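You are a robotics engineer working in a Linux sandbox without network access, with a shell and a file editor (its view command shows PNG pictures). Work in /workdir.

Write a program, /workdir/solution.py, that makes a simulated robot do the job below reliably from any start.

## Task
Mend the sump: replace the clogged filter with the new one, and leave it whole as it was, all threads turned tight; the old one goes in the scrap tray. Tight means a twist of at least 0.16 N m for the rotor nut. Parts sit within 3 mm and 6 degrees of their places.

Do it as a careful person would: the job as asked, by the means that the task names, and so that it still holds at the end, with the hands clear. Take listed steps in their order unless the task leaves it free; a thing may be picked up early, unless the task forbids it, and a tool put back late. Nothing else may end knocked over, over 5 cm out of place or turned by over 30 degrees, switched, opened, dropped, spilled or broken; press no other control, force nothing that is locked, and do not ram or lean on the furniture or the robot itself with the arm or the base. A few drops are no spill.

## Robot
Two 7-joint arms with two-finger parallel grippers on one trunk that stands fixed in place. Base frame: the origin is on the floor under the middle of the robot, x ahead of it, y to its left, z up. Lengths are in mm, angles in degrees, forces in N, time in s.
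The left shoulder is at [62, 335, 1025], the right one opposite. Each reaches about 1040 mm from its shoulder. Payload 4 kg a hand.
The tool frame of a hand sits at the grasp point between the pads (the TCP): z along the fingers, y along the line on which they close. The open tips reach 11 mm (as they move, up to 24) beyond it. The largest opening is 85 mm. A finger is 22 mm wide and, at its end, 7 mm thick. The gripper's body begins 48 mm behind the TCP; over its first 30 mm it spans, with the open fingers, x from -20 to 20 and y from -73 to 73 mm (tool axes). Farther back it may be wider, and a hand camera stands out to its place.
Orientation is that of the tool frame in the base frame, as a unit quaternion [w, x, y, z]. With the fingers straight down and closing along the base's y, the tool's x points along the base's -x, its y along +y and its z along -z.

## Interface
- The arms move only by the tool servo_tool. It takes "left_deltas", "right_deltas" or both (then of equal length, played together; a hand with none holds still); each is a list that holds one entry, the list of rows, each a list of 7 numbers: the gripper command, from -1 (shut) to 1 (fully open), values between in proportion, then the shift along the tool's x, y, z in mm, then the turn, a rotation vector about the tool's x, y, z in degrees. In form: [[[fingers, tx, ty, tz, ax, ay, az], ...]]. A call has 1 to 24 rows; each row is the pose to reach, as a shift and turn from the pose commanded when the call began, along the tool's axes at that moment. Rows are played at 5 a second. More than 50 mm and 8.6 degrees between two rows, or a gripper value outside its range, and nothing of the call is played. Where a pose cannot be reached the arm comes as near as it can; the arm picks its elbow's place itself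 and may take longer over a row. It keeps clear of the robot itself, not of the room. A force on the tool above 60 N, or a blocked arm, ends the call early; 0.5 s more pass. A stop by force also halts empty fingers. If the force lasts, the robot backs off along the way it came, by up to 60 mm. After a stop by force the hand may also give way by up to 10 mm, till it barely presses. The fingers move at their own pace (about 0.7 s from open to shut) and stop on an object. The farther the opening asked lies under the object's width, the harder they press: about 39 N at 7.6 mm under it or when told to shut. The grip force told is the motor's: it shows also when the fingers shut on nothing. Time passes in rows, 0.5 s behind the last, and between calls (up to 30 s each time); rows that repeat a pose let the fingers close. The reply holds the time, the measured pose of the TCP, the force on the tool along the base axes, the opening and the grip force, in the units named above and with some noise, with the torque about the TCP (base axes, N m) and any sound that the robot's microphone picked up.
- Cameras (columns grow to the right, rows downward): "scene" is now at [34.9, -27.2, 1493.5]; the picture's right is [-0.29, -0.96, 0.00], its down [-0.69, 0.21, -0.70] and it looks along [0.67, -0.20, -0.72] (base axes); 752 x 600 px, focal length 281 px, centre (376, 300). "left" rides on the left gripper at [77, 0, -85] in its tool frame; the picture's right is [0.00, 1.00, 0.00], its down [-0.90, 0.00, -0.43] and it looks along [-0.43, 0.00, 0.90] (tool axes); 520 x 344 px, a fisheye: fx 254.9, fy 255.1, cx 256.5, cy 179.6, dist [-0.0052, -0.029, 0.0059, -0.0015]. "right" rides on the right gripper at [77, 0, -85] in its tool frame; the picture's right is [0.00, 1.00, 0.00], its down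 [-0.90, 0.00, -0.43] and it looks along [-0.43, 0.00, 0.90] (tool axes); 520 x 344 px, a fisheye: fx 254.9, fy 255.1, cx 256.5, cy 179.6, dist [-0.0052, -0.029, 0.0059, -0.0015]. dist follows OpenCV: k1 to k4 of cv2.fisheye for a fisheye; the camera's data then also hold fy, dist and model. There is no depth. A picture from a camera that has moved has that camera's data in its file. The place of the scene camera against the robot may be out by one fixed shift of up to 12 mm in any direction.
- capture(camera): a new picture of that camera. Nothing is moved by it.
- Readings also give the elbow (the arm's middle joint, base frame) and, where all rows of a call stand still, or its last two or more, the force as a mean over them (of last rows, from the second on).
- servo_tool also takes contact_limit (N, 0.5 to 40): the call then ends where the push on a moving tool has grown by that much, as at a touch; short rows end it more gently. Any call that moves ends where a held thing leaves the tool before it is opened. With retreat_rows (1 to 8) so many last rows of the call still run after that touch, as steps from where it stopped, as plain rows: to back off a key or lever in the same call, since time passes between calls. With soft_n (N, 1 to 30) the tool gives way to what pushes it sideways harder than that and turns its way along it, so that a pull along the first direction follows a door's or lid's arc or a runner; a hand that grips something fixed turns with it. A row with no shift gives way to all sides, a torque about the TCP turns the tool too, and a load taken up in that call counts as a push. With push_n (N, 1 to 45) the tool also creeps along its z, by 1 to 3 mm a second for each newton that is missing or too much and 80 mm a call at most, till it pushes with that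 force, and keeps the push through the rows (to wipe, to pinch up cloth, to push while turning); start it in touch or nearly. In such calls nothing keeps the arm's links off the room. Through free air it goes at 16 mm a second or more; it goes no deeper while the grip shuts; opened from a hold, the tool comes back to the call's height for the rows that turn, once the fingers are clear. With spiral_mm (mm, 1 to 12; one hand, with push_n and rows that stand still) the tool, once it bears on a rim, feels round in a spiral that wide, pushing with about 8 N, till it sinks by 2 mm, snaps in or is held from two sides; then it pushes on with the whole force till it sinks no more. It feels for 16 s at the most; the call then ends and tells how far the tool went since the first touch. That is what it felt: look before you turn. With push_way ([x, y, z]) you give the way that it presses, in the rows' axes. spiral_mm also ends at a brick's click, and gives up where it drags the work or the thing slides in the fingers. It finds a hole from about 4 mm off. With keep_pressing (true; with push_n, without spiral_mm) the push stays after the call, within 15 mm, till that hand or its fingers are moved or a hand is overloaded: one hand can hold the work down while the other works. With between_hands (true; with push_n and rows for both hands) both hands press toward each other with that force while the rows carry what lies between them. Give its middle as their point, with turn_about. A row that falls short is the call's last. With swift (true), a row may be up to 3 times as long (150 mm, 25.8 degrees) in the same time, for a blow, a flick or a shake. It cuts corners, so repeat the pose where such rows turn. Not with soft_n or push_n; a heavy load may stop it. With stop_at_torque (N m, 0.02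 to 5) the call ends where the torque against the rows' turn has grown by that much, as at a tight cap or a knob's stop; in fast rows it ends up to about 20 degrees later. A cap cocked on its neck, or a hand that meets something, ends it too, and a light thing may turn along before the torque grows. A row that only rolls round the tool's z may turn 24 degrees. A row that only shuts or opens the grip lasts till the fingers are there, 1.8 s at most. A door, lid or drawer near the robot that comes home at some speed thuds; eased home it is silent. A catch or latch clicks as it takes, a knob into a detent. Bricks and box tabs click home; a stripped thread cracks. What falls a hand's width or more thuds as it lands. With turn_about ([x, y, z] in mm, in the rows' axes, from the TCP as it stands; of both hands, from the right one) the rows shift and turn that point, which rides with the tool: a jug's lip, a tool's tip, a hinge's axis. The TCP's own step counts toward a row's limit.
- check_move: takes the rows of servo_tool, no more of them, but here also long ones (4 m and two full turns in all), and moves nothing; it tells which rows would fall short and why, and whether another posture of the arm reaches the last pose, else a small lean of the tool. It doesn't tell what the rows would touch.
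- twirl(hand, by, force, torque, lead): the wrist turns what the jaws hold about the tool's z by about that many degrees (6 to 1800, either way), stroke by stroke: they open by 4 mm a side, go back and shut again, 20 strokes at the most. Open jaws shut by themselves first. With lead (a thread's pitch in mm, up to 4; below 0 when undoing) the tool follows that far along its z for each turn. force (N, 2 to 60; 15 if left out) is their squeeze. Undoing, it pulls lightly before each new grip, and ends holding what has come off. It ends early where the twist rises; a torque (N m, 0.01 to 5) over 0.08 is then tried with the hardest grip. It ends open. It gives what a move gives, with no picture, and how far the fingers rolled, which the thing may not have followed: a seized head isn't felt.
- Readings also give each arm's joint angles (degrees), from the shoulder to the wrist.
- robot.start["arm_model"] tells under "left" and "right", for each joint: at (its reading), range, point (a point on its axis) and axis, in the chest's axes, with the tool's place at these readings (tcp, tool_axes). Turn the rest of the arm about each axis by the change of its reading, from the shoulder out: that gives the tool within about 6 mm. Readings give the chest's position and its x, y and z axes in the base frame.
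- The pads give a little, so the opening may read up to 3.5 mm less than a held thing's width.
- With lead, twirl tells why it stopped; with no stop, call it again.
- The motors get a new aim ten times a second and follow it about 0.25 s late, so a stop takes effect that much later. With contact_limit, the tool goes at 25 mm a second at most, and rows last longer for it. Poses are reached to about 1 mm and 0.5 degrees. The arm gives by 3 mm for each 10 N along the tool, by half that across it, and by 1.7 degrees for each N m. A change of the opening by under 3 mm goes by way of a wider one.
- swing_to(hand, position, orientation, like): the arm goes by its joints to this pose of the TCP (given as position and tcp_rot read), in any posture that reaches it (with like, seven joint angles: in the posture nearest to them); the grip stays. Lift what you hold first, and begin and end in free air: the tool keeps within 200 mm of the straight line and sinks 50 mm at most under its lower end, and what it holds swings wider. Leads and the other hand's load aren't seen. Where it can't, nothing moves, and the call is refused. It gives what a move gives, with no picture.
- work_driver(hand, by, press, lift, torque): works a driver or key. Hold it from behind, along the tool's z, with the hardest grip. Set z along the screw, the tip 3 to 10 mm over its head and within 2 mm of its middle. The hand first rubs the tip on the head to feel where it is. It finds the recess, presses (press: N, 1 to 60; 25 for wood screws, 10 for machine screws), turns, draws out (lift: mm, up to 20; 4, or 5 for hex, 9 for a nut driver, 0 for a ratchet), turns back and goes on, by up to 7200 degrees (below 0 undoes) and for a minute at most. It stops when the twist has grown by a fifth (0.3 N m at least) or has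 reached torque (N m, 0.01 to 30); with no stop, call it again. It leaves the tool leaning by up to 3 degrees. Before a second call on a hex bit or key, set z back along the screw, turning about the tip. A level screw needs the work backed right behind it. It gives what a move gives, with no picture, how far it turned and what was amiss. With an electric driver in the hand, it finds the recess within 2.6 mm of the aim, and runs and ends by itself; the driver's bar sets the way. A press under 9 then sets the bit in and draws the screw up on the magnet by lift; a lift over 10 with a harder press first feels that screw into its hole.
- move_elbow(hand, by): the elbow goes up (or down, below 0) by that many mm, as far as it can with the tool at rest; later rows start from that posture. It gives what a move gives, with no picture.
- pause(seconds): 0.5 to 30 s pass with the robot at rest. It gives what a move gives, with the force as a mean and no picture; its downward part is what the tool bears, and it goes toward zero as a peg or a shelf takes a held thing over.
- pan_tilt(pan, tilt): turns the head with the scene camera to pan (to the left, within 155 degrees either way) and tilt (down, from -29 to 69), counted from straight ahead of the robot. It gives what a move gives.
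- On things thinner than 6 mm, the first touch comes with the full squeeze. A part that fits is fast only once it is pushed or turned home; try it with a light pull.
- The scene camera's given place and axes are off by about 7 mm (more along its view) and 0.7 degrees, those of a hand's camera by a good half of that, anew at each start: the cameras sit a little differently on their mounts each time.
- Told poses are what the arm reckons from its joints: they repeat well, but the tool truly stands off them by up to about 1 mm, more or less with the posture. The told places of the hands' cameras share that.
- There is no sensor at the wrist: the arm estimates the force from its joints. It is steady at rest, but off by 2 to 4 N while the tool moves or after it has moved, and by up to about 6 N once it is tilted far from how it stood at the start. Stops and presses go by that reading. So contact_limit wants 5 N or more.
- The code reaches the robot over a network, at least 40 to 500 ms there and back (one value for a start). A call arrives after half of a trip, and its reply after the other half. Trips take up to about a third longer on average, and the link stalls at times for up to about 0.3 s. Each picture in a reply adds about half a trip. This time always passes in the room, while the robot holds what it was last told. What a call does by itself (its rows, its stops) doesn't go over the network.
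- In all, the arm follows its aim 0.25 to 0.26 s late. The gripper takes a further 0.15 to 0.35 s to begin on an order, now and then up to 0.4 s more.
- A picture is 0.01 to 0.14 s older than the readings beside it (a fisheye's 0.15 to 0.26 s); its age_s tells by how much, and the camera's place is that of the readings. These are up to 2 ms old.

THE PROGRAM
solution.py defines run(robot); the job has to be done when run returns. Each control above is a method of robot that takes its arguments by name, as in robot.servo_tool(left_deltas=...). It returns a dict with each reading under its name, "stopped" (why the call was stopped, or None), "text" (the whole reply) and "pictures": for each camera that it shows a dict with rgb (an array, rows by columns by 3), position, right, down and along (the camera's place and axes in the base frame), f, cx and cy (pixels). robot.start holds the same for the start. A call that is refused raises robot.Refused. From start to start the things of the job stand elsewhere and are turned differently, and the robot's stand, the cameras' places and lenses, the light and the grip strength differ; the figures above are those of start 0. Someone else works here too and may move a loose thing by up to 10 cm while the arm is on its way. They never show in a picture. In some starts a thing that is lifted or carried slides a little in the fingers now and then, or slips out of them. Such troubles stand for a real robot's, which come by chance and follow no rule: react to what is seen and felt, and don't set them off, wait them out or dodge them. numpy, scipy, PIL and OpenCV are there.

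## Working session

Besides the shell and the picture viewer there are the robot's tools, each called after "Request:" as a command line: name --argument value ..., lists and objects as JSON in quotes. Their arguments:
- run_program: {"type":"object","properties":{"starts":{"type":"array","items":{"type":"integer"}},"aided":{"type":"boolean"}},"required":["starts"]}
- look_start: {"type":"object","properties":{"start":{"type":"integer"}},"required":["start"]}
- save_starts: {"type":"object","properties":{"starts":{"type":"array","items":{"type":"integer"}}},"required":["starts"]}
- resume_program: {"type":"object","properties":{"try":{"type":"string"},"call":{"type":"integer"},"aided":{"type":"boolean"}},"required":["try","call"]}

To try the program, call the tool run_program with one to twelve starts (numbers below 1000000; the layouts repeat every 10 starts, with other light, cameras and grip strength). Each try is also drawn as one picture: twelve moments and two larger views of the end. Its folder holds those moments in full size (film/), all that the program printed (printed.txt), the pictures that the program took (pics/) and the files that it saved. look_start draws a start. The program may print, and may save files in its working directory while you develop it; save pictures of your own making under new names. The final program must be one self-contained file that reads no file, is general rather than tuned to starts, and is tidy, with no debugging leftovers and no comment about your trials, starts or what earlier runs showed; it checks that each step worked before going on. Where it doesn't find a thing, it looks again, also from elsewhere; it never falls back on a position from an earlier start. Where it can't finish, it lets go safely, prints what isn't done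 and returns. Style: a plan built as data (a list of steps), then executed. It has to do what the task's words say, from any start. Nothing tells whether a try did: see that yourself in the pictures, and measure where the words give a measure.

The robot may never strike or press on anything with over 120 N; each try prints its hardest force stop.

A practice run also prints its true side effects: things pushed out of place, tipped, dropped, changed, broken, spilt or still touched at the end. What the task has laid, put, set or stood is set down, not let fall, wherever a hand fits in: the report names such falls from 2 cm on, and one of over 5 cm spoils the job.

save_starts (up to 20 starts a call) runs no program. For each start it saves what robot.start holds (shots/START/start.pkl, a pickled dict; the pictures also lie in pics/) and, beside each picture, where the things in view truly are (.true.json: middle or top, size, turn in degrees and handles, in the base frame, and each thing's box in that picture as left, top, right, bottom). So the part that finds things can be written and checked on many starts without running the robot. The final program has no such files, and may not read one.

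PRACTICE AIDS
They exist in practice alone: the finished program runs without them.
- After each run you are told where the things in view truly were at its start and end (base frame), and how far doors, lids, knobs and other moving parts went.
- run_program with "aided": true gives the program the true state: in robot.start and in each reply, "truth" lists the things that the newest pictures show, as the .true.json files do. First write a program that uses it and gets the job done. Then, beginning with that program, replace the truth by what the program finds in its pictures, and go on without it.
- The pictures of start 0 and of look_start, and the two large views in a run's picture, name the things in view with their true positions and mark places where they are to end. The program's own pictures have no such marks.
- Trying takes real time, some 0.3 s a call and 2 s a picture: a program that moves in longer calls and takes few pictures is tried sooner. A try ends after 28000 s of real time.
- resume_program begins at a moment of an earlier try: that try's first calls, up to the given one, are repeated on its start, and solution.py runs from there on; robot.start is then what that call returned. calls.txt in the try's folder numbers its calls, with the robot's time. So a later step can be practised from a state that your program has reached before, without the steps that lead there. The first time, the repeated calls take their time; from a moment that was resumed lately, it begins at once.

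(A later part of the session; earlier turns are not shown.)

Request:
run_program --starts '[0,1,2,3,4,5,6,7,8,9]' --aided true

```text
start 0: the program ran to its end; ended at 868 s after 216 calls; force stops 0; side effects: none; picture: runs/013_start0/film.png
truly, at the start (base frame, mm): filter middle [727.0, -19.0, 771.0], turned 126.0 degrees; flat strainer middle [668.0, -205.0, 819.0], turned -90.0 degrees; blue basket middle [668.0, -160.0, 802.0], turned -90.0 degrees; spray rotor middle [668.0, -250.0, 853.0], turned -90.0 degrees; rotor nut middle [668.0, -250.0, 874.0], turned -90.0 degrees; scrap tray top [709.0, -558.0, 744.0], turned -113.0 degrees
truly, at the end (base frame, mm): filter middle [668.0, -159.0, 777.0], turned 147.0 degrees; flat strainer middle [668.0, -204.0, 819.0], turned -90.0 degrees; blue basket middle [668.0, -158.0, 802.0], turned -89.0 degrees; spray rotor middle [668.0, -249.0, 853.0], turned -90.0 degrees; rotor nut middle [668.0, -250.0, 874.0], turned -103.0 degrees; clogged filter middle [708.0, -558.0, 775.0], turned -166.0 degrees; scrap tray top [709.0, -558.0, 744.0], turned -113.0 degrees
spray rotor: it slipped out of the fingers
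The filter is replaced and the sump is whole again.

start 1: the program ran to its end; ended at 867 s after 226 calls; force stops 0; side effects: none; picture: runs/013_start1/film.png
truly, at the start (base frame, mm): filter middle [833.0, -106.0, 771.0], turned 54.0 degrees; flat strainer middle [668.0, -155.0, 819.0], turned -90.0 degrees; blue basket middle [668.0, -110.0, 802.0], turned -90.0 degrees; spray rotor middle [668.0, -200.0, 853.0], turned -90.0 degrees; rotor nut middle [668.0, -200.0, 874.0], turned -90.0 degrees; scrap tray top [681.0, -486.0, 744.0], turned -67.0 degrees; scrap tray middle [681.0, -486.0, 757.0], turned -67.0 degrees
truly, at the end (base frame, mm): filter middle [668.0, -109.0, 777.0], turned 98.0 degrees; flat strainer middle [668.0, -155.0, 819.0], turned -90.0 degrees; blue basket middle [668.0, -109.0, 802.0], turned -98.0 degrees; spray rotor middle [667.0, -200.0, 853.0], turned -90.0 degrees; rotor nut middle [668.0, -200.0, 874.0], turned -100.0 degrees; clogged filter middle [679.0, -486.0, 775.0], turned -147.0 degrees; scrap tray top [681.0, -486.0, 744.0], turned -67.0 degrees
The filter is replaced and the sump is whole again.

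start 2: the program ran to its end; ended at 884 s after 217 calls; force stops 0; side effects: none; picture: runs/013_start2/film.png
truly, at the start (base frame, mm): filter middle [682.0, 130.0, 771.0], turned 28.0 degrees; flat strainer middle [668.0, -155.0, 819.0], turned -90.0 degrees; blue basket middle [668.0, -110.0, 802.0], turned -90.0 degrees; spray rotor middle [668.0, -200.0, 853.0], turned -90.0 degrees; rotor nut middle [668.0, -200.0, 874.0], turned -90.0 degrees; scrap tray top [857.0, -569.0, 744.0], turned -89.0 degrees
truly, at the end (base frame, mm): filter middle [667.0, -110.0, 777.0], turned 36.0 degrees; flat strainer middle [668.0, -154.0, 819.0], turned -90.0 degrees; blue basket middle [669.0, -110.0, 802.0], turned -98.0 degrees; spray rotor middle [669.0, -199.0, 853.0], turned -90.0 degrees; rotor nut middle [668.0, -200.0, 874.0], turned -98.0 degrees; clogged filter middle [857.0, -569.0, 775.0], turned -155.0 degrees; scrap tray top [858.0, -570.0, 744.0], turned -89.0 degrees
The filter is replaced and the sump is whole again.

start 3: the program ran to its end; ended at 665 s after 218 calls; force stops 1, the hardest at 60 N; side effects: sump coarse on the floor; picture: runs/013_start3/film.png
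truly, at the start (base frame, mm): filter middle [804.0, -56.0, 771.0], turned -150.0 degrees; flat strainer middle [668.0, -105.0, 819.0], turned -90.0 degrees; blue basket middle [668.0, -60.0, 802.0], turned -90.0 degrees; spray rotor middle [668.0, -150.0, 853.0], turned -90.0 degrees; rotor nut middle [668.0, -150.0, 874.0], turned -90.0 degrees; scrap tray top [664.0, -609.0, 744.0], turned -114.0 degrees
truly, at the end (base frame, mm): filter middle [804.0, -56.0, 771.0], turned -150.0 degrees; flat strainer middle [668.0, -105.0, 819.0], turned -90.0 degrees; blue basket middle [455.0, 316.0, 24.0], turned 82.0 degrees; spray rotor middle [713.0, -480.0, 751.0], turned 165.0 degrees; rotor nut middle [578.0, -525.0, 748.0], turned -127.0 degrees; clogged filter middle [668.0, -60.0, 777.0], turned -90.0 degrees; scrap tray top [664.0, -609.0, 744.0], turned -114.0 degrees
blue basket: it slipped out of the fingers
blue basket: the arm does not get there
blue basket: the arm does not get there
blue basket: the arm does not get there
blue basket: the arm was stopped: stopped in row 11 (right hand): the force on the tool passed its limit at 60 N (the readings are from after the stop); the commanded pose is now the measured one
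blue basket: the arm does not get there
blue basket: the arm does not get there
Stopped: the blue basket could not be put on the bench. Not done: take out the basket; lift off the strainer; put the clogged filter in the scrap tray; put the new filter in; put the strainer back; put the basket back; put the spray rotor back; screw the rotor nut on tight.
The hand could not be taken away: the arm does not get there.

start 4: the program ran to its end; ended at 868 s after 212 calls; force stops 0; side effects: none; picture: runs/013_start4/film.png
truly, at the start (base frame, mm): filter middle [589.0, -6.0, 771.0], turned 44.0 degrees; flat strainer middle [668.0, -205.0, 819.0], turned -90.0 degrees; blue basket middle [668.0, -160.0, 802.0], turned -90.0 degrees; spray rotor middle [668.0, -250.0, 853.0], turned -90.0 degrees; rotor nut middle [668.0, -250.0, 874.0], turned -90.0 degrees; scrap tray top [830.0, -566.0, 744.0], turned -103.0 degrees
truly, at the end (base frame, mm): filter middle [668.0, -160.0, 777.0], turned 58.0 degrees; flat strainer middle [669.0, -206.0, 819.0], turned -90.0 degrees; blue basket middle [669.0, -160.0, 802.0], turned -97.0 degrees; spray rotor middle [668.0, -250.0, 853.0], turned -90.0 degrees; rotor nut middle [668.0, -250.0, 874.0], turned -110.0 degrees; clogged filter middle [832.0, -566.0, 775.0], turned -163.0 degrees; scrap tray top [831.0, -566.0, 744.0], turned -103.0 degrees
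The filter is replaced and the sump is whole again.

start 5: the program ran to its end; ended at 858 s after 221 calls; force stops 0; side effects: none; picture: runs/013_start5/film.png
truly, at the start (base frame, mm): filter middle [725.0, 25.0, 771.0], turned 98.0 degrees; flat strainer middle [668.0, -255.0, 819.0], turned -90.0 degrees; blue basket middle [668.0, -210.0, 802.0], turned -90.0 degrees; spray rotor middle [668.0, -300.0, 853.0], turned -90.0 degrees; rotor nut middle [668.0, -300.0, 874.0], turned -90.0 degrees; scrap tray top [702.0, -744.0, 744.0], turned -106.0 degrees
truly, at the end (base frame, mm): filter middle [669.0, -210.0, 777.0], turned 115.0 degrees; flat strainer middle [668.0, -256.0, 819.0], turned -90.0 degrees; blue basket middle [668.0, -210.0, 802.0], turned -91.0 degrees; spray rotor middle [668.0, -300.0, 853.0], turned -90.0 degrees; rotor nut middle [668.0, -300.0, 874.0], turned 86.0 degrees; clogged filter middle [701.0, -744.0, 775.0], turned -178.0 degrees; scrap tray top [702.0, -745.0, 744.0], turned -106.0 degrees
The filter is replaced and the sump is whole again.

start 6: the program ran to its end; ended at 887 s after 221 calls; force stops 0; side effects: none; picture: runs/013_start6/film.png
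truly, at the start (base frame, mm): filter middle [715.0, -42.0, 771.0], turned -14.0 degrees; flat strainer middle [668.0, -205.0, 819.0], turned -90.0 degrees; blue basket middle [668.0, -160.0, 802.0], turned -90.0 degrees; spray rotor middle [668.0, -250.0, 853.0], turned -90.0 degrees; rotor nut middle [668.0, -250.0, 874.0], turned -90.0 degrees; scrap tray top [774.0, -703.0, 744.0], turned -87.0 degrees
truly, at the end (base frame, mm): filter middle [668.0, -160.0, 777.0], turned 8.0 degrees; flat strainer middle [669.0, -205.0, 819.0], turned -90.0 degrees; blue basket middle [669.0, -160.0, 802.0], turned -88.0 degrees; spray rotor middle [667.0, -250.0, 853.0], turned 120.0 degrees; rotor nut middle [668.0, -250.0, 874.0], turned -112.0 degrees; clogged filter middle [774.0, -702.0, 775.0], turned -176.0 degrees; scrap tray top [774.0, -703.0, 744.0], turned -87.0 degrees
The filter is replaced and the sump is whole again.

start 7: the program ran to its end; ended at 920 s after 227 calls; force stops 0; side effects: none; picture: runs/013_start7/film.png
truly, at the start (base frame, mm): filter middle [627.0, 149.0, 771.0], turned -123.0 degrees; flat strainer middle [718.0, -155.0, 819.0], turned -90.0 degrees; blue basket middle [718.0, -110.0, 802.0], turned -90.0 degrees; spray rotor middle [718.0, -200.0, 853.0], turned -90.0 degrees; rotor nut middle [718.0, -200.0, 874.0], turned -90.0 degrees; scrap tray top [680.0, -504.0, 744.0], turned -125.0 degrees
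truly, at the end (base frame, mm): filter middle [719.0, -109.0, 777.0], turned -105.0 degrees; flat strainer middle [718.0, -155.0, 819.0], turned -90.0 degrees; blue basket middle [718.0, -110.0, 802.0], turned -94.0 degrees; spray rotor middle [719.0, -199.0, 853.0], turned -90.0 degrees; rotor nut middle [718.0, -200.0, 874.0], turned -97.0 degrees; clogged filter middle [679.0, -504.0, 775.0], turned -158.0 degrees; scrap tray top [681.0, -504.0, 744.0], turned -125.0 degrees
The filter is replaced and the sump is whole again.

start 8: the program ran to its end; ended at 898 s after 226 calls; force stops 0; side effects: none; picture: runs/013_start8/film.png
truly, at the start (base frame, mm): filter middle [645.0, 25.0, 771.0], turned -160.0 degrees; flat strainer middle [668.0, -205.0, 819.0], turned -90.0 degrees; blue basket middle [668.0, -160.0, 802.0], turned -90.0 degrees; spray rotor middle [668.0, -250.0, 853.0], turned -90.0 degrees; rotor nut middle [668.0, -250.0, 874.0], turned -90.0 degrees; scrap tray top [731.0, -549.0, 744.0], turned -70.0 degrees
truly, at the end (base frame, mm): filter middle [667.0, -160.0, 777.0], turned -140.0 degrees; flat strainer middle [668.0, -204.0, 819.0], turned -90.0 degrees; blue basket middle [668.0, -159.0, 802.0], turned -90.0 degrees; spray rotor middle [669.0, -249.0, 853.0], turned -90.0 degrees; rotor nut middle [668.0, -250.0, 874.0], turned -111.0 degrees; clogged filter middle [729.0, -549.0, 775.0], turned -160.0 degrees; scrap tray top [731.0, -549.0, 744.0], turned -70.0 degrees
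The filter is replaced and the sump is whole again.

start 9: the program ran to its end; ended at 887 s after 230 calls; force stops 0; side effects: none; picture: runs/013_start9/film.png
truly, at the start (base frame, mm): filter middle [606.0, -31.0, 771.0], turned 163.0 degrees; flat strainer middle [668.0, -205.0, 819.0], turned -90.0 degrees; blue basket middle [668.0, -160.0, 802.0], turned -90.0 degrees; spray rotor middle [668.0, -250.0, 853.0], turned -90.0 degrees; rotor nut middle [668.0, -250.0, 874.0], turned -90.0 degrees; scrap tray top [729.0, -598.0, 744.0], turned -76.0 degrees
truly, at the end (base frame, mm): filter middle [669.0, -159.0, 777.0], turned 174.0 degrees; flat strainer middle [669.0, -205.0, 819.0], turned -90.0 degrees; blue basket middle [669.0, -160.0, 802.0], turned -100.0 degrees; spray rotor middle [669.0, -249.0, 853.0], turned -90.0 degrees; rotor nut middle [668.0, -250.0, 874.0], turned -110.0 degrees; clogged filter middle [730.0, -599.0, 775.0], turned -151.0 degrees; scrap tray top [729.0, -599.0, 744.0], turned -76.0 degrees
The filter is replaced and the sump is whole again.
```

```bash
cd /workdir; ./hl 013_start3 | sed -n 1,70p; grep -n -B6 -A3 'slipped' runs/013_start3/log.txt | cut -c1-260
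```

```text
 18   38.7 SUMP [ 668.6 -104.6  739. ] y-89.9 t0.0 [-2.4 -4.9  3.9] TRUE [668.0, -105.0, 819.0] y-90.0 t0 z809.0
 20   63.6 SEE new filter 1.15 [804.5 -55.7 739.3] y-1.6 t0.0 TRUE [804.0, -56.0, 771.0] y-150.0 t0 z740.0 0.2s
 22   68.8 SEE scrap tray 0.94 [ 664.4 -609.5  739.2] y-114.4 t0.0 TRUE [664.0, -609.0, 757.0] y-114.0 t0 z740.0 0.2s
 24   74.4 SEE rotor nut 1.07 [ 668.5 -149.1  864. ] y-89.9 t0.0 TRUE [668.0, -150.0, 874.0] y-90.0 t0 z865.0 0.0s
 24   74.4 PLAN rotor nut on the bench lean 0 open 48 wind 0 -> [ 578.6 -524.6  739. ] y-15.0 t0.0 wind 5 0.0s
 26   76.0 SEE rotor nut 1.11 [ 668.3 -149.2  864.1] y16.8 t0.0 TRUE [668.0, -150.0, 874.0] y-90.0 t0 z865.0 0.0s
 40  328.0 INHAND rotor nut 0.98 d [-1.  -0.   0.6] rot [-0.  -0.1  0. ] [ 578.6 -523.3  815.7] y-15.0 t0.1 TRUE [578.0, -524.0, 824.0] y-127.0 t0 z816.0
 45  338.0 SEE rotor nut 1.17 [ 578.6 -524.3  739.1] y-14.9 t0.0 TRUE [578.0, -525.0, 748.0] y-127.0 t0 z740.0 0.1s
 45  338.0 PUT on the bench True
 47  342.6 SEE spray rotor 0.91 [ 668.2 -149.3  841. ] y-90.0 t0.0 TRUE [668.0, -150.0, 853.0] y-90.0 t0 z842.0 0.0s
 47  342.6 PLAN spray rotor on the bench lean 0 open 58 wind 73 -> [ 713.6 -479.6  739. ] y165.0 t0.0 wind -3 0.2s
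 49  346.0 SEE spray rotor 0.93 [ 668.9 -148.7  841.1] y-90.2 t0.0 TRUE [668.0, -150.0, 853.0] y-90.0 t0 z842.0 0.0s
 57  361.4 INHAND spray rotor 0.81 d [-1.4 -0.1 -0.5] rot [-0.  -0.6 -0.3] [ 712.2 -479.9  817.4] y165.2 t0.6 TRUE [711.0, -480.0, 829.0] y165.0 t1 z817.0
 62  371.4 SEE spray rotor 1.04 [ 714.  -479.3  739.2] y165.1 t0.0 TRUE [713.0, -480.0, 751.0] y165.0 t0 z740.0 0.2s
 62  371.4 PUT on the bench True
 64  376.3 SEE blue basket 1.13 [668.5 -59.4 771. ] y-89.9 t0.0 TRUE [668.0, -60.0, 802.0] y-90.0 t0 z772.0 0.0s
 64  376.3 PLAN blue basket on the bench lean 0 open 42 wind 0 -> [593.5  75.4 739. ] y30.0 t0.0 wind -7 0.3s
 66  378.6 SEE blue basket 1.12 [668.3 -59.3 771.1] y24.1 t0.0 TRUE [668.0, -60.0, 802.0] y-90.0 t0 z772.0 0.0s
 74  393.1 TROUBLE it slipped out of the fingers
 76  394.7 SEE blue basket 0.00 None TRUE [455.0, 316.0, 24.0] y82.0 t78 z-9.0 0.0s
 78  398.1 SEE blue basket 0.09 [941.2  52.6 756.6] y63.3 t77.0 TRUE [455.0, 316.0, 24.0] y82.0 t78 z-9.0 0.1s
 80  403.8 SEE blue basket 0.00 None TRUE [455.0, 316.0, 24.0] y82.0 t78 z-9.0 0.1s
 82  407.2 SEE blue basket 0.00 None TRUE [455.0, 316.0, 24.0] y82.0 t78 z-9.0 0.0s
 84  409.9 SEE blue basket 0.00 None TRUE [455.0, 316.0, 24.0] y82.0 t78 z-9.0 0.1s
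 86  414.0 SEE blue basket 0.03 [933.9  37.8 756.6] y59.7 t77.0 TRUE [455.0, 316.0, 24.0] y82.0 t78 z-9.0 0.1s
 88  418.3 SEE blue basket 0.00 None TRUE [455.0, 316.0, 24.0] y82.0 t78 z-9.0 0.0s
 90  421.4 SEE blue basket 0.00 None TRUE [455.0, 316.0, 24.0] y82.0 t78 z-9.0 0.0s
 92  423.8 SEE blue basket 0.00 None TRUE [455.0, 316.0, 24.0] y82.0 t78 z-9.0 0.0s
 94  426.8 SEE blue basket 0.00 None TRUE [455.0, 316.0, 24.0] y82.0 t78 z-9.0 0.0s
 96  429.2 SEE blue basket 0.00 None TRUE [455.0, 316.0, 24.0] y82.0 t78 z-9.0 0.0s
 97  432.2 TROUBLE the arm does not get there
100  439.4 SEE blue basket 0.00 None TRUE [455.0, 316.0, 24.0] y82.0 t78 z-9.0 0.0s
102  442.9 SEE blue basket 0.15 [940.2  81.1 756.6] y51.0 t77.0 TRUE [455.0, 316.0, 24.0] y82.0 t78 z-9.0 0.1s
104  448.6 SEE blue basket 0.00 None TRUE [455.0, 316.0, 24.0] y82.0 t78 z-9.0 0.1s
106  452.1 SEE blue basket 0.00 None TRUE [455.0, 316.0, 24.0] y82.0 t78 z-9.0 0.0s
108  454.7 SEE blue basket 0.00 None TRUE [455.0, 316.0, 24.0] y82.0 t78 z-9.0 0.0s
110  458.7 SEE blue basket 0.00 None TRUE [455.0, 316.0, 24.0] y82.0 t78 z-9.0 0.0s
112  463.0 SEE blue basket 0.00 None TRUE [455.0, 316.0, 24.0] y82.0 t78 z-9.0 0.0s
114  466.1 SEE blue basket 0.00 None TRUE [455.0, 316.0, 24.0] y82.0 t78 z-9.0 0.0s
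116  468.5 SEE blue basket 0.00 None TRUE [455.0, 316.0, 24.0] y82.0 t78 z-9.0 0.0s
118  471.7 SEE blue basket 0.00 None TRUE [455.0, 316.0, 24.0] y82.0 t78 z-9.0 0.0s
120  474.1 SEE blue basket 0.00 None TRUE [455.0, 316.0, 24.0] y82.0 t78 z-9.0 0.0s
121  477.2 TROUBLE the arm does not get there
124  484.4 SEE blue basket 0.00 None TRUE [455.0, 316.0, 24.0] y82.0 t78 z-9.0 0.1s
126  487.9 SEE blue basket 0.00 None TRUE [455.0, 316.0, 24.0] y82.0 t78 z-9.0 0.1s
128  493.5 SEE blue basket 0.00 None TRUE [455.0, 316.0, 24.0] y82.0 t78 z-9.0 0.0s
130  496.9 SEE blue basket 0.00 None TRUE [455.0, 316.0, 24.0] y82.0 t78 z-9.0 0.0s
132  499.6 SEE blue basket 0.00 None TRUE [455.0, 316.0, 24.0] y82.0 t78 z-9.0 0.0s
134  503.6 SEE blue basket 0.00 None TRUE [455.0, 316.0, 24.0] y82.0 t78 z-9.0 0.0s
136  507.9 SEE blue basket 0.00 None TRUE [455.0, 316.0, 24.0] y82.0 t78 z-9.0 0.1s
138  511.0 SEE blue basket 0.00 None TRUE [455.0, 316.0, 24.0] y82.0 t78 z-9.0 0.0s
140  513.5 SEE blue basket 0.00 None TRUE [455.0, 316.0, 24.0] y82.0 t78 z-9.0 0.0s
142  516.7 SEE blue basket 0.00 None TRUE [455.0, 316.0, 24.0] y82.0 t78 z-9.0 0.0s
144  519.1 SEE blue basket 0.00 None TRUE [455.0, 316.0, 24.0] y82.0 t78 z-9.0 0.0s
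145  522.1 TROUBLE the arm does not get there
148  529.4 SEE blue basket 0.00 None TRUE [455.0, 316.0, 24.0] y82.0 t78 z-9.0 0.1s
150  532.9 SEE blue basket 0.08 [940.7  50.8 756.6] y62.2 t77.0 TRUE [455.0, 316.0, 24.0] y82.0 t78 z-9.0 0.2s
152  538.6 SEE blue basket 0.00 None TRUE [455.0, 316.0, 24.0] y82.0 t78 z-9.0 0.0s
154  542.1 SEE blue basket 0.00 None TRUE [455.0, 316.0, 24.0] y82.0 t78 z-9.0 0.0s
156  544.7 SEE blue basket 0.00 None TRUE [455.0, 316.0, 24.0] y82.0 t78 z-9.0 0.0s
158  548.5 SEE blue basket 0.00 None TRUE [455.0, 316.0, 24.0] y82.0 t78 z-9.0 0.0s
160  553.0 SEE blue basket 0.00 None TRUE [455.0, 316.0, 24.0] y82.0 t78 z-9.0 0.0s
162  556.0 SEE blue basket 0.00 None TRUE [455.0, 316.0, 24.0] y82.0 t78 z-9.0 0.0s
164  558.4 SEE blue basket 0.00 None TRUE [455.0, 316.0, 24.0] y82.0 t78 z-9.0 0.0s
166  561.4 SEE blue basket 0.00 None TRUE [455.0, 316.0, 24.0] y82.0 t78 z-9.0 0.0s
168  564.0 SEE blue basket 0.00 None TRUE [455.0, 316.0, 24.0] y82.0 t78 z-9.0 0.0s
169  567.0 TROUBLE the arm was stopped: stopped in row 11 (right hand): the force on the tool passed its limit at 60 N (the readings are from after the stop); the commanded pose is now the m
172  575.7 SEE blue basket 0.00 None TRUE [455.0, 316.0, 24.0] y82.0 t78 z-9.0 0.1s
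174  579.1 SEE blue basket 0.00 None TRUE [455.0, 316.0, 24.0] y82.0 t78 z-9.0 0.0s
176  584.8 SEE blue basket 0.00 None TRUE [455.0, 316.0, 24.0] y82.0 t78 z-9.0 0.0s
70- 69  382.0    . servo_tool 2  [668.6, -59.0, 869.0] F [0.2, -1.7, 0.7] w 41.6 q [25, 58, 2, 44, -2, 78, 1]  
71- 70  384.4    . servo_tool 9 {'contact_limit': 7.0} [668.5, -59.2, 838.5] F [1.0, -0.8, 0.1] w 41.6 q [25, 60, 2, 46, -2, 74, 1]  
72- 71  386.1    . servo_tool 1  [668.7, -59.2, 839.7] F [1.1, -0.4, 2.1] w 25.6 q [24, 60, 2, 46, -2, 74, 1]  
73- 72  389.1    . servo_tool 11 {'contact_limit': 25} [668.2, -59.3, 885.0] F [0.4, -0.6, -0.1] w 25.6 q [25, 58, 2, 42, -2, 80, 1]  
74- 73  390.3    . servo_tool 3 {'contact_limit': 25} [668.6, -58.9, 895.0] F [0.7, -0.8, -0.9] w 25.6 q [25, 57, 2, 41, -2, 81, 1]  
75- 74  393.1    . servo_tool 9  [593.4, 75.1, 884.6] F [1.6, -0.3, 0.7] w 0.0 q [38, 59, 1, 41, -1, 81, -7] STOP: stopped in row 9 (right hand): the held thing left the tool; the commanded pose is now the measured one  
76: 74  393.1 TROUBLE it slipped out of the fingers
77- 75  394.7    . servo_tool 5  [588.1, 70.0, 976.4] F [1.8, -0.4, -0.2] w 84.8 q [37, 52, 0, 37, 0, 88, 0] {'heard': 'thud, thud'} 
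78- 76  394.7 SEE blue basket 0.00 None TRUE [455.0, 316.0, 24.0] y82.0 t78 z-9.0 0.0s
79- 77  398.1    . servo_tool 13  [586.8, 71.5, 976.3] F [0.5, -0.8, -0.4] w 84.8 q [33, 53, -14, 37, 12, 88, 76]  
```

View /workdir/runs/013_start3/film.png

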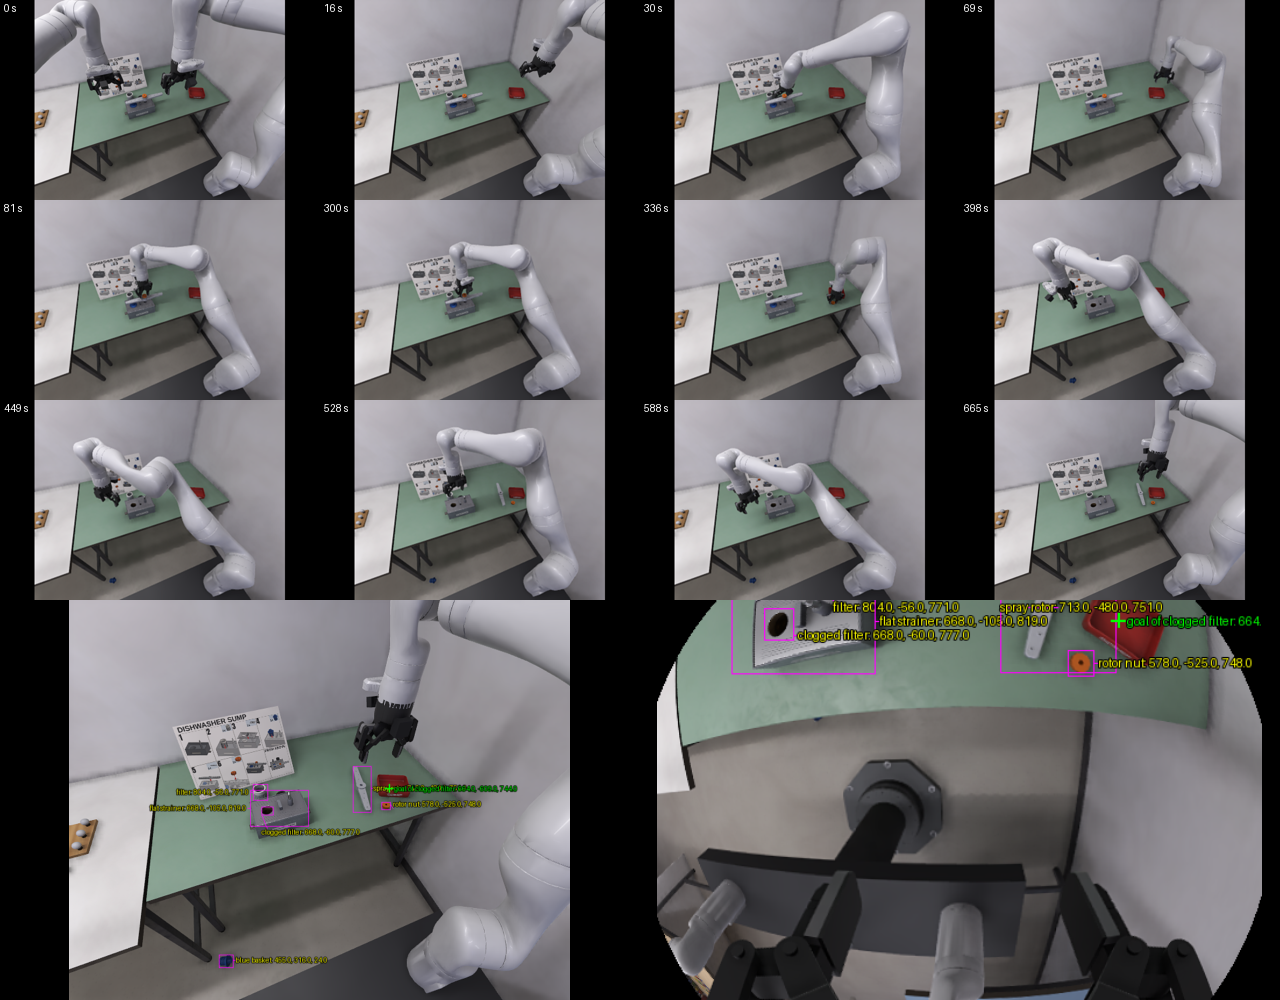

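```bash
cd /workdir && grep -E '^ *(9[3-9]|16[5-9]|17[01]|21[5-9]) ' runs/013_start3/log.txt | cut -c1-330; echo; grep -B6 -A32 'slipped' runs/013_start0/log.txt | cut -c1-230
```

```text
 93  426.8    . servo_tool 11  [592.5, -585.9, 930.4] F [1.3, -0.9, 1.0] w 84.8 q [-20, 44, 11, 63, -8, 74, 6]  
 94  426.8 SEE blue basket 0.00 None TRUE [455.0, 316.0, 24.0] y82.0 t78 z-9.0 0.0s
 95  429.2    . servo_tool 8  [774.3, -571.9, 922.2] F [0.5, -1.0, -0.2] w 84.8 q [-16, 56, 10, 43, -9, 64, 4]  
 96  429.2 SEE blue basket 0.00 None TRUE [455.0, 316.0, 24.0] y82.0 t78 z-9.0 0.0s
 97  432.2    . servo_tool 11  [587.4, -788.8, 925.8] F [5.8, 11.7, -2.9] w 84.8 q [-36, 56, 14, 39, -10, 78, 5]  
 97  432.2 TROUBLE the arm does not get there
 98  437.7    . servo_tool 24  [600.1, -86.8, 996.7] F [0.6, -1.7, 0.9] w 84.8 q [21, 38, -5, 61, 2, 77, -3]  
 99  439.4    . servo_tool 6  [587.2, 70.3, 976.2] F [1.6, -2.2, 0.1] w 84.8 q [35, 52, -7, 38, 6, 87, -2]  
165  561.4    . servo_tool 11  [592.3, -585.8, 928.5] F [0.9, -0.8, 0.2] w 84.8 q [-29, 44, -6, 63, 4, 73, -2]  
166  561.4 SEE blue basket 0.00 None TRUE [455.0, 316.0, 24.0] y82.0 t78 z-9.0 0.0s
167  564.0    . servo_tool 8  [774.4, -571.6, 922.9] F [-0.5, -1.0, 0.1] w 84.8 q [-21, 56, -6, 42, 6, 64, -2]  
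168  564.0 SEE blue basket 0.00 None TRUE [455.0, 316.0, 24.0] y82.0 t78 z-9.0 0.0s
169  567.0    . servo_tool 11  [591.9, -784.4, 928.3] F [1.6, -0.9, 0.1] w 84.8 q [-41, 56, -2, 39, 2, 78, 0] STOP: stopped in row 11 (right hand): the force on the tool passed its limit at 60 N (the readings are from after the stop); the commanded pose is now the measured one  
169  567.0      + {'stops so far': '1, the hardest at 60 N'}
169  567.0 TROUBLE the arm was stopped: stopped in row 11 (right hand): the force on the tool passed its limit at 60 N (the readings are from after the stop); the commanded pose is now the measured one
170  573.2    . servo_tool 24  [589.2, -78.2, 970.7] F [0.3, -1.0, 0.5] w 84.8 q [16, 40, -19, 64, 13, 74, -10]  
170  573.2      + {'stops so far': '1, the hardest at 60 N'}
171  575.7    . servo_tool 6  [588.0, 71.7, 976.7] F [1.0, -1.1, 0.1] w 84.8 q [32, 54, -19, 36, 16, 88, -6]  
171  575.7      + {'stops so far': '1, the hardest at 60 N'}
215  657.4    . servo_tool 8  [774.5, -570.8, 922.0] F [1.0, -1.8, 0.5] w 84.8 q [-23, 57, -14, 42, 14, 65, -5]  
215  657.4      + {'stops so far': '1, the hardest at 60 N'}
216  657.4 SEE blue basket 0.00 None TRUE [455.0, 316.0, 24.0] y82.0 t78 z-9.0 0.0s
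217  660.4    . servo_tool 11  [587.7, -788.9, 926.2] F [5.6, 10.8, -2.7] w 84.8 q [-43, 57, -11, 38, 12, 79, -4]  
217  660.4      + {'stops so far': '1, the hardest at 60 N'}
217  660.4 TROUBLE the arm does not get there
217  660.4 TROUBLE the blue basket could not be put on the bench
218  664.6    . servo_tool 18  [457.8, -346.2, 1132.2] F [1.0, -1.2, 0.1] w 84.8 q [-28, 13, -32, 78, 4, 90, -4]  
218  664.6      + {'stops so far': '1, the hardest at 60 N'}
218  664.6 TROUBLE the arm does not get there
218  664.6 END

 51  354.0    . servo_tool 2  [667.3, -249.3, 897.4] F [-0.1, -1.4, 0.6] w 58.0 q [0, 50, -17, 59, 13, 73, 75]  
 52  356.4    . servo_tool 9 {'contact_limit': 7.0} [667.3, -249.2, 867.5] F [0.0, 0.1, 0.0] w 58.0 q [0, 51, -16, 62, 14, 69, 75]  
 53  358.2    . servo_tool 1  [667.5, -249.2, 867.6] F [0.0, -0.1, 0.8] w 42.1 q [0, 51, -16, 62, 14, 69, 74]  
 54  360.8    . servo_tool 10 {'contact_limit': 25} [667.3, -249.0, 911.9] F [0.9, -0.5, -0.9] w 42.1 q [0, 49, -17, 58, 13, 75, 75]  
 55  366.4    . servo_tool 24  [585.1, -609.4, 913.9] F [0.2, -0.5, 1.3] w 42.1 q [-18, 46, 22, 64, -16, 73, -38]  
 56  369.4    . servo_tool 10  [577.3, -638.9, 843.0] F [-1.3, -1.8, 1.1] w 0.0 q [-20, 51, 24, 67, -20, 66, -46] STOP: stopped in row 10 (right hand): the held thing left the tool; the commanded pose is now the measured one {'hea
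 56  369.4 TROUBLE it slipped out of the fingers
 57  372.1    . servo_tool 10  [576.8, -639.2, 957.2] F [-1.5, -1.8, 0.8] w 84.8 q [-26, 44, 11, 57, -8, 79, 5]  
 58  372.1 SEE spray rotor 0.91 [ 577.9 -638.8  738.9] y90.2 t0.0 TRUE [578.0, -640.0, 751.0] y90.0 t0 z740.0 0.2s
 59  374.7    . servo_tool 7  [578.3, -639.8, 879.7] F [-0.1, -1.1, 3.5] w 84.8 q [-22, 49, 20, 64, -15, 70, -30]  
 60  374.7 SEE spray rotor 0.97 [ 577.8 -639.1  738.8] y90.6 t0.0 TRUE [578.0, -640.0, 751.0] y90.0 t0 z740.0 0.3s
 61  379.6    . servo_tool 18  [667.2, -159.9, 930.6] F [-1.5, -1.3, 0.2] w 84.8 q [15, 50, -1, 51, 1, 79, 0]  
 62  379.6 SEE blue basket 1.12 [ 667.9 -159.4  770.9] y-89.8 t0.0 TRUE [668.0, -160.0, 802.0] y-90.0 t0 z772.0 0.0s
 62  379.6 PLAN blue basket on the bench lean 0 open 42 wind 0 -> [607.7 -24.3 738.9] y30.0 t0.0 wind 0 0.3s
 63  381.9    . servo_tool 3  [668.7, -159.7, 883.9] F [-1.1, 0.3, 0.8] w 42.9 q [15, 52, -1, 55, 1, 73, 0]  
 64  381.9 SEE blue basket 1.12 [ 667.4 -159.   770.9] y16.2 t0.0 TRUE [668.0, -160.0, 802.0] y-90.0 t0 z772.0 0.0s
 65  383.4    . servo_tool 3  [668.5, -160.4, 868.6] F [-0.6, 0.1, 0.7] w 42.9 q [15, 53, -1, 56, 1, 71, 0]  
 66  384.5    . servo_tool 2  [667.6, -159.1, 868.6] F [-1.1, -0.1, 0.1] w 42.9 q [15, 52, -1, 57, 1, 70, 0]  
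 67  386.9    . servo_tool 9 {'contact_limit': 7.0} [667.0, -158.9, 838.5] F [-1.5, -1.2, 0.7] w 42.9 q [15, 54, -1, 59, 1, 67, 0]  
 68  388.1    . servo_tool 1  [667.3, -158.9, 840.0] F [-1.3, -0.5, 2.8] w 25.5 q [15, 54, -1, 59, 1, 67, 0]  
 69  391.0    . servo_tool 11 {'contact_limit': 25} [667.2, -158.9, 885.1] F [0.6, -0.8, -0.1] w 25.5 q [15, 52, -1, 55, 1, 73, 0]  
 70  392.3    . servo_tool 3 {'contact_limit': 25} [667.2, -158.9, 895.7] F [-0.1, -0.1, -0.3] w 25.5 q [15, 51, -1, 54, 1, 75, 0]  
 71  394.5    . servo_tool 8  [607.1, -24.0, 884.6] F [-1.2, -1.0, 1.2] w 25.5 q [27, 51, -4, 56, 3, 73, -1]  
 72  394.5 INHAND blue basket 0.88 d [0.4 0.1 0. ] rot [-0.  -0.1 -0. ] [606.3 -23.1 815.8] y30.1 t0.4 TRUE [607.0, -24.0, 847.0] y-76.0 t0 z817.0
 73  398.8    . servo_tool 16 {'contact_limit': 7.0} [609.1, -25.2, 813.4] F [-1.1, -1.7, 0.3] w 25.5 q [28, 56, -4, 61, 4, 63, -1]  
 74  401.2    . servo_tool 9 {'contact_limit': 7.0} [608.5, -24.6, 808.0] F [-1.1, -0.1, 2.6] w 25.5 q [28, 56, -4, 62, 4, 62, -1] STOP: stopped in row 9 (right hand): the force on the tool changed by as much as was asked; the com
 75  402.4    . servo_tool 1  [608.4, -24.6, 807.9] F [-0.8, 0.3, 2.2] w 36.4 q [28, 56, -4, 62, 4, 62, -1]  
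 76  404.4    . servo_tool 7  [608.6, -24.1, 853.2] F [-0.7, -1.4, -0.4] w 36.4 q [28, 53, -4, 59, 4, 68, -1]  
 77  404.4 SEE blue basket 1.10 [608.4 -24.1 738.8] y30.1 t0.0 TRUE [609.0, -25.0, 770.0] y-75.0 t0 z740.0 0.2s
 77  404.4 PUT on the bench True
 78  407.4    . servo_tool 9  [668.7, -205.3, 948.7] F [-0.7, -0.2, 1.5] w 85.3 q [11, 47, 0, 52, 0, 80, 1]  
 79  407.4 SEE flat strainer 0.86 [ 667.4 -203.8  807.9] y-90.0 t0.0 TRUE [668.0, -205.0, 819.0] y-90.0 t0 z809.0 0.0s
 79  407.4 PLAN flat strainer on the bench lean 0 open 56 wind 78 -> [ 682.7 -399.3  738.9] y180.0 t0.0 wind 6 0.1s
 80  411.1    . servo_tool 13  [667.5, -209.0, 879.1] F [-0.1, -2.1, 1.7] w 56.4 q [4, 52, -17, 59, 14, 72, 71]  
 81  411.1 SEE flat strainer 0.86 [ 667.5 -204.2  808. ] y-89.9 t0.0 TRUE [668.0, -205.0, 819.0] y-90.0 t0 z809.0 0.0s
 82  412.6    . servo_tool 3  [668.5, -209.6, 863.4] F [-0.2, -0.1, 2.0] w 56.4 q [4, 53, -17, 60, 14, 70, 71]  
 83  413.6    . servo_tool 2  [667.6, -209.7, 864.8] F [0.2, -1.7, 1.7] w 56.4 q [4, 52, -17, 60, 14, 69, 70]  
 84  416.2    . servo_tool 9 {'contact_limit': 7.0} [666.6, -209.0, 834.5] F [0.7, 0.2, 1.0] w 56.4 q [4, 54, -17, 62, 15, 65, 70]  
 85  417.2    . servo_tool 2  [668.2, -208.7, 834.9] F [-0.3, -0.6, 0.9] w 56.4 q [4, 54, -17, 62, 15, 66, 70]  
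```

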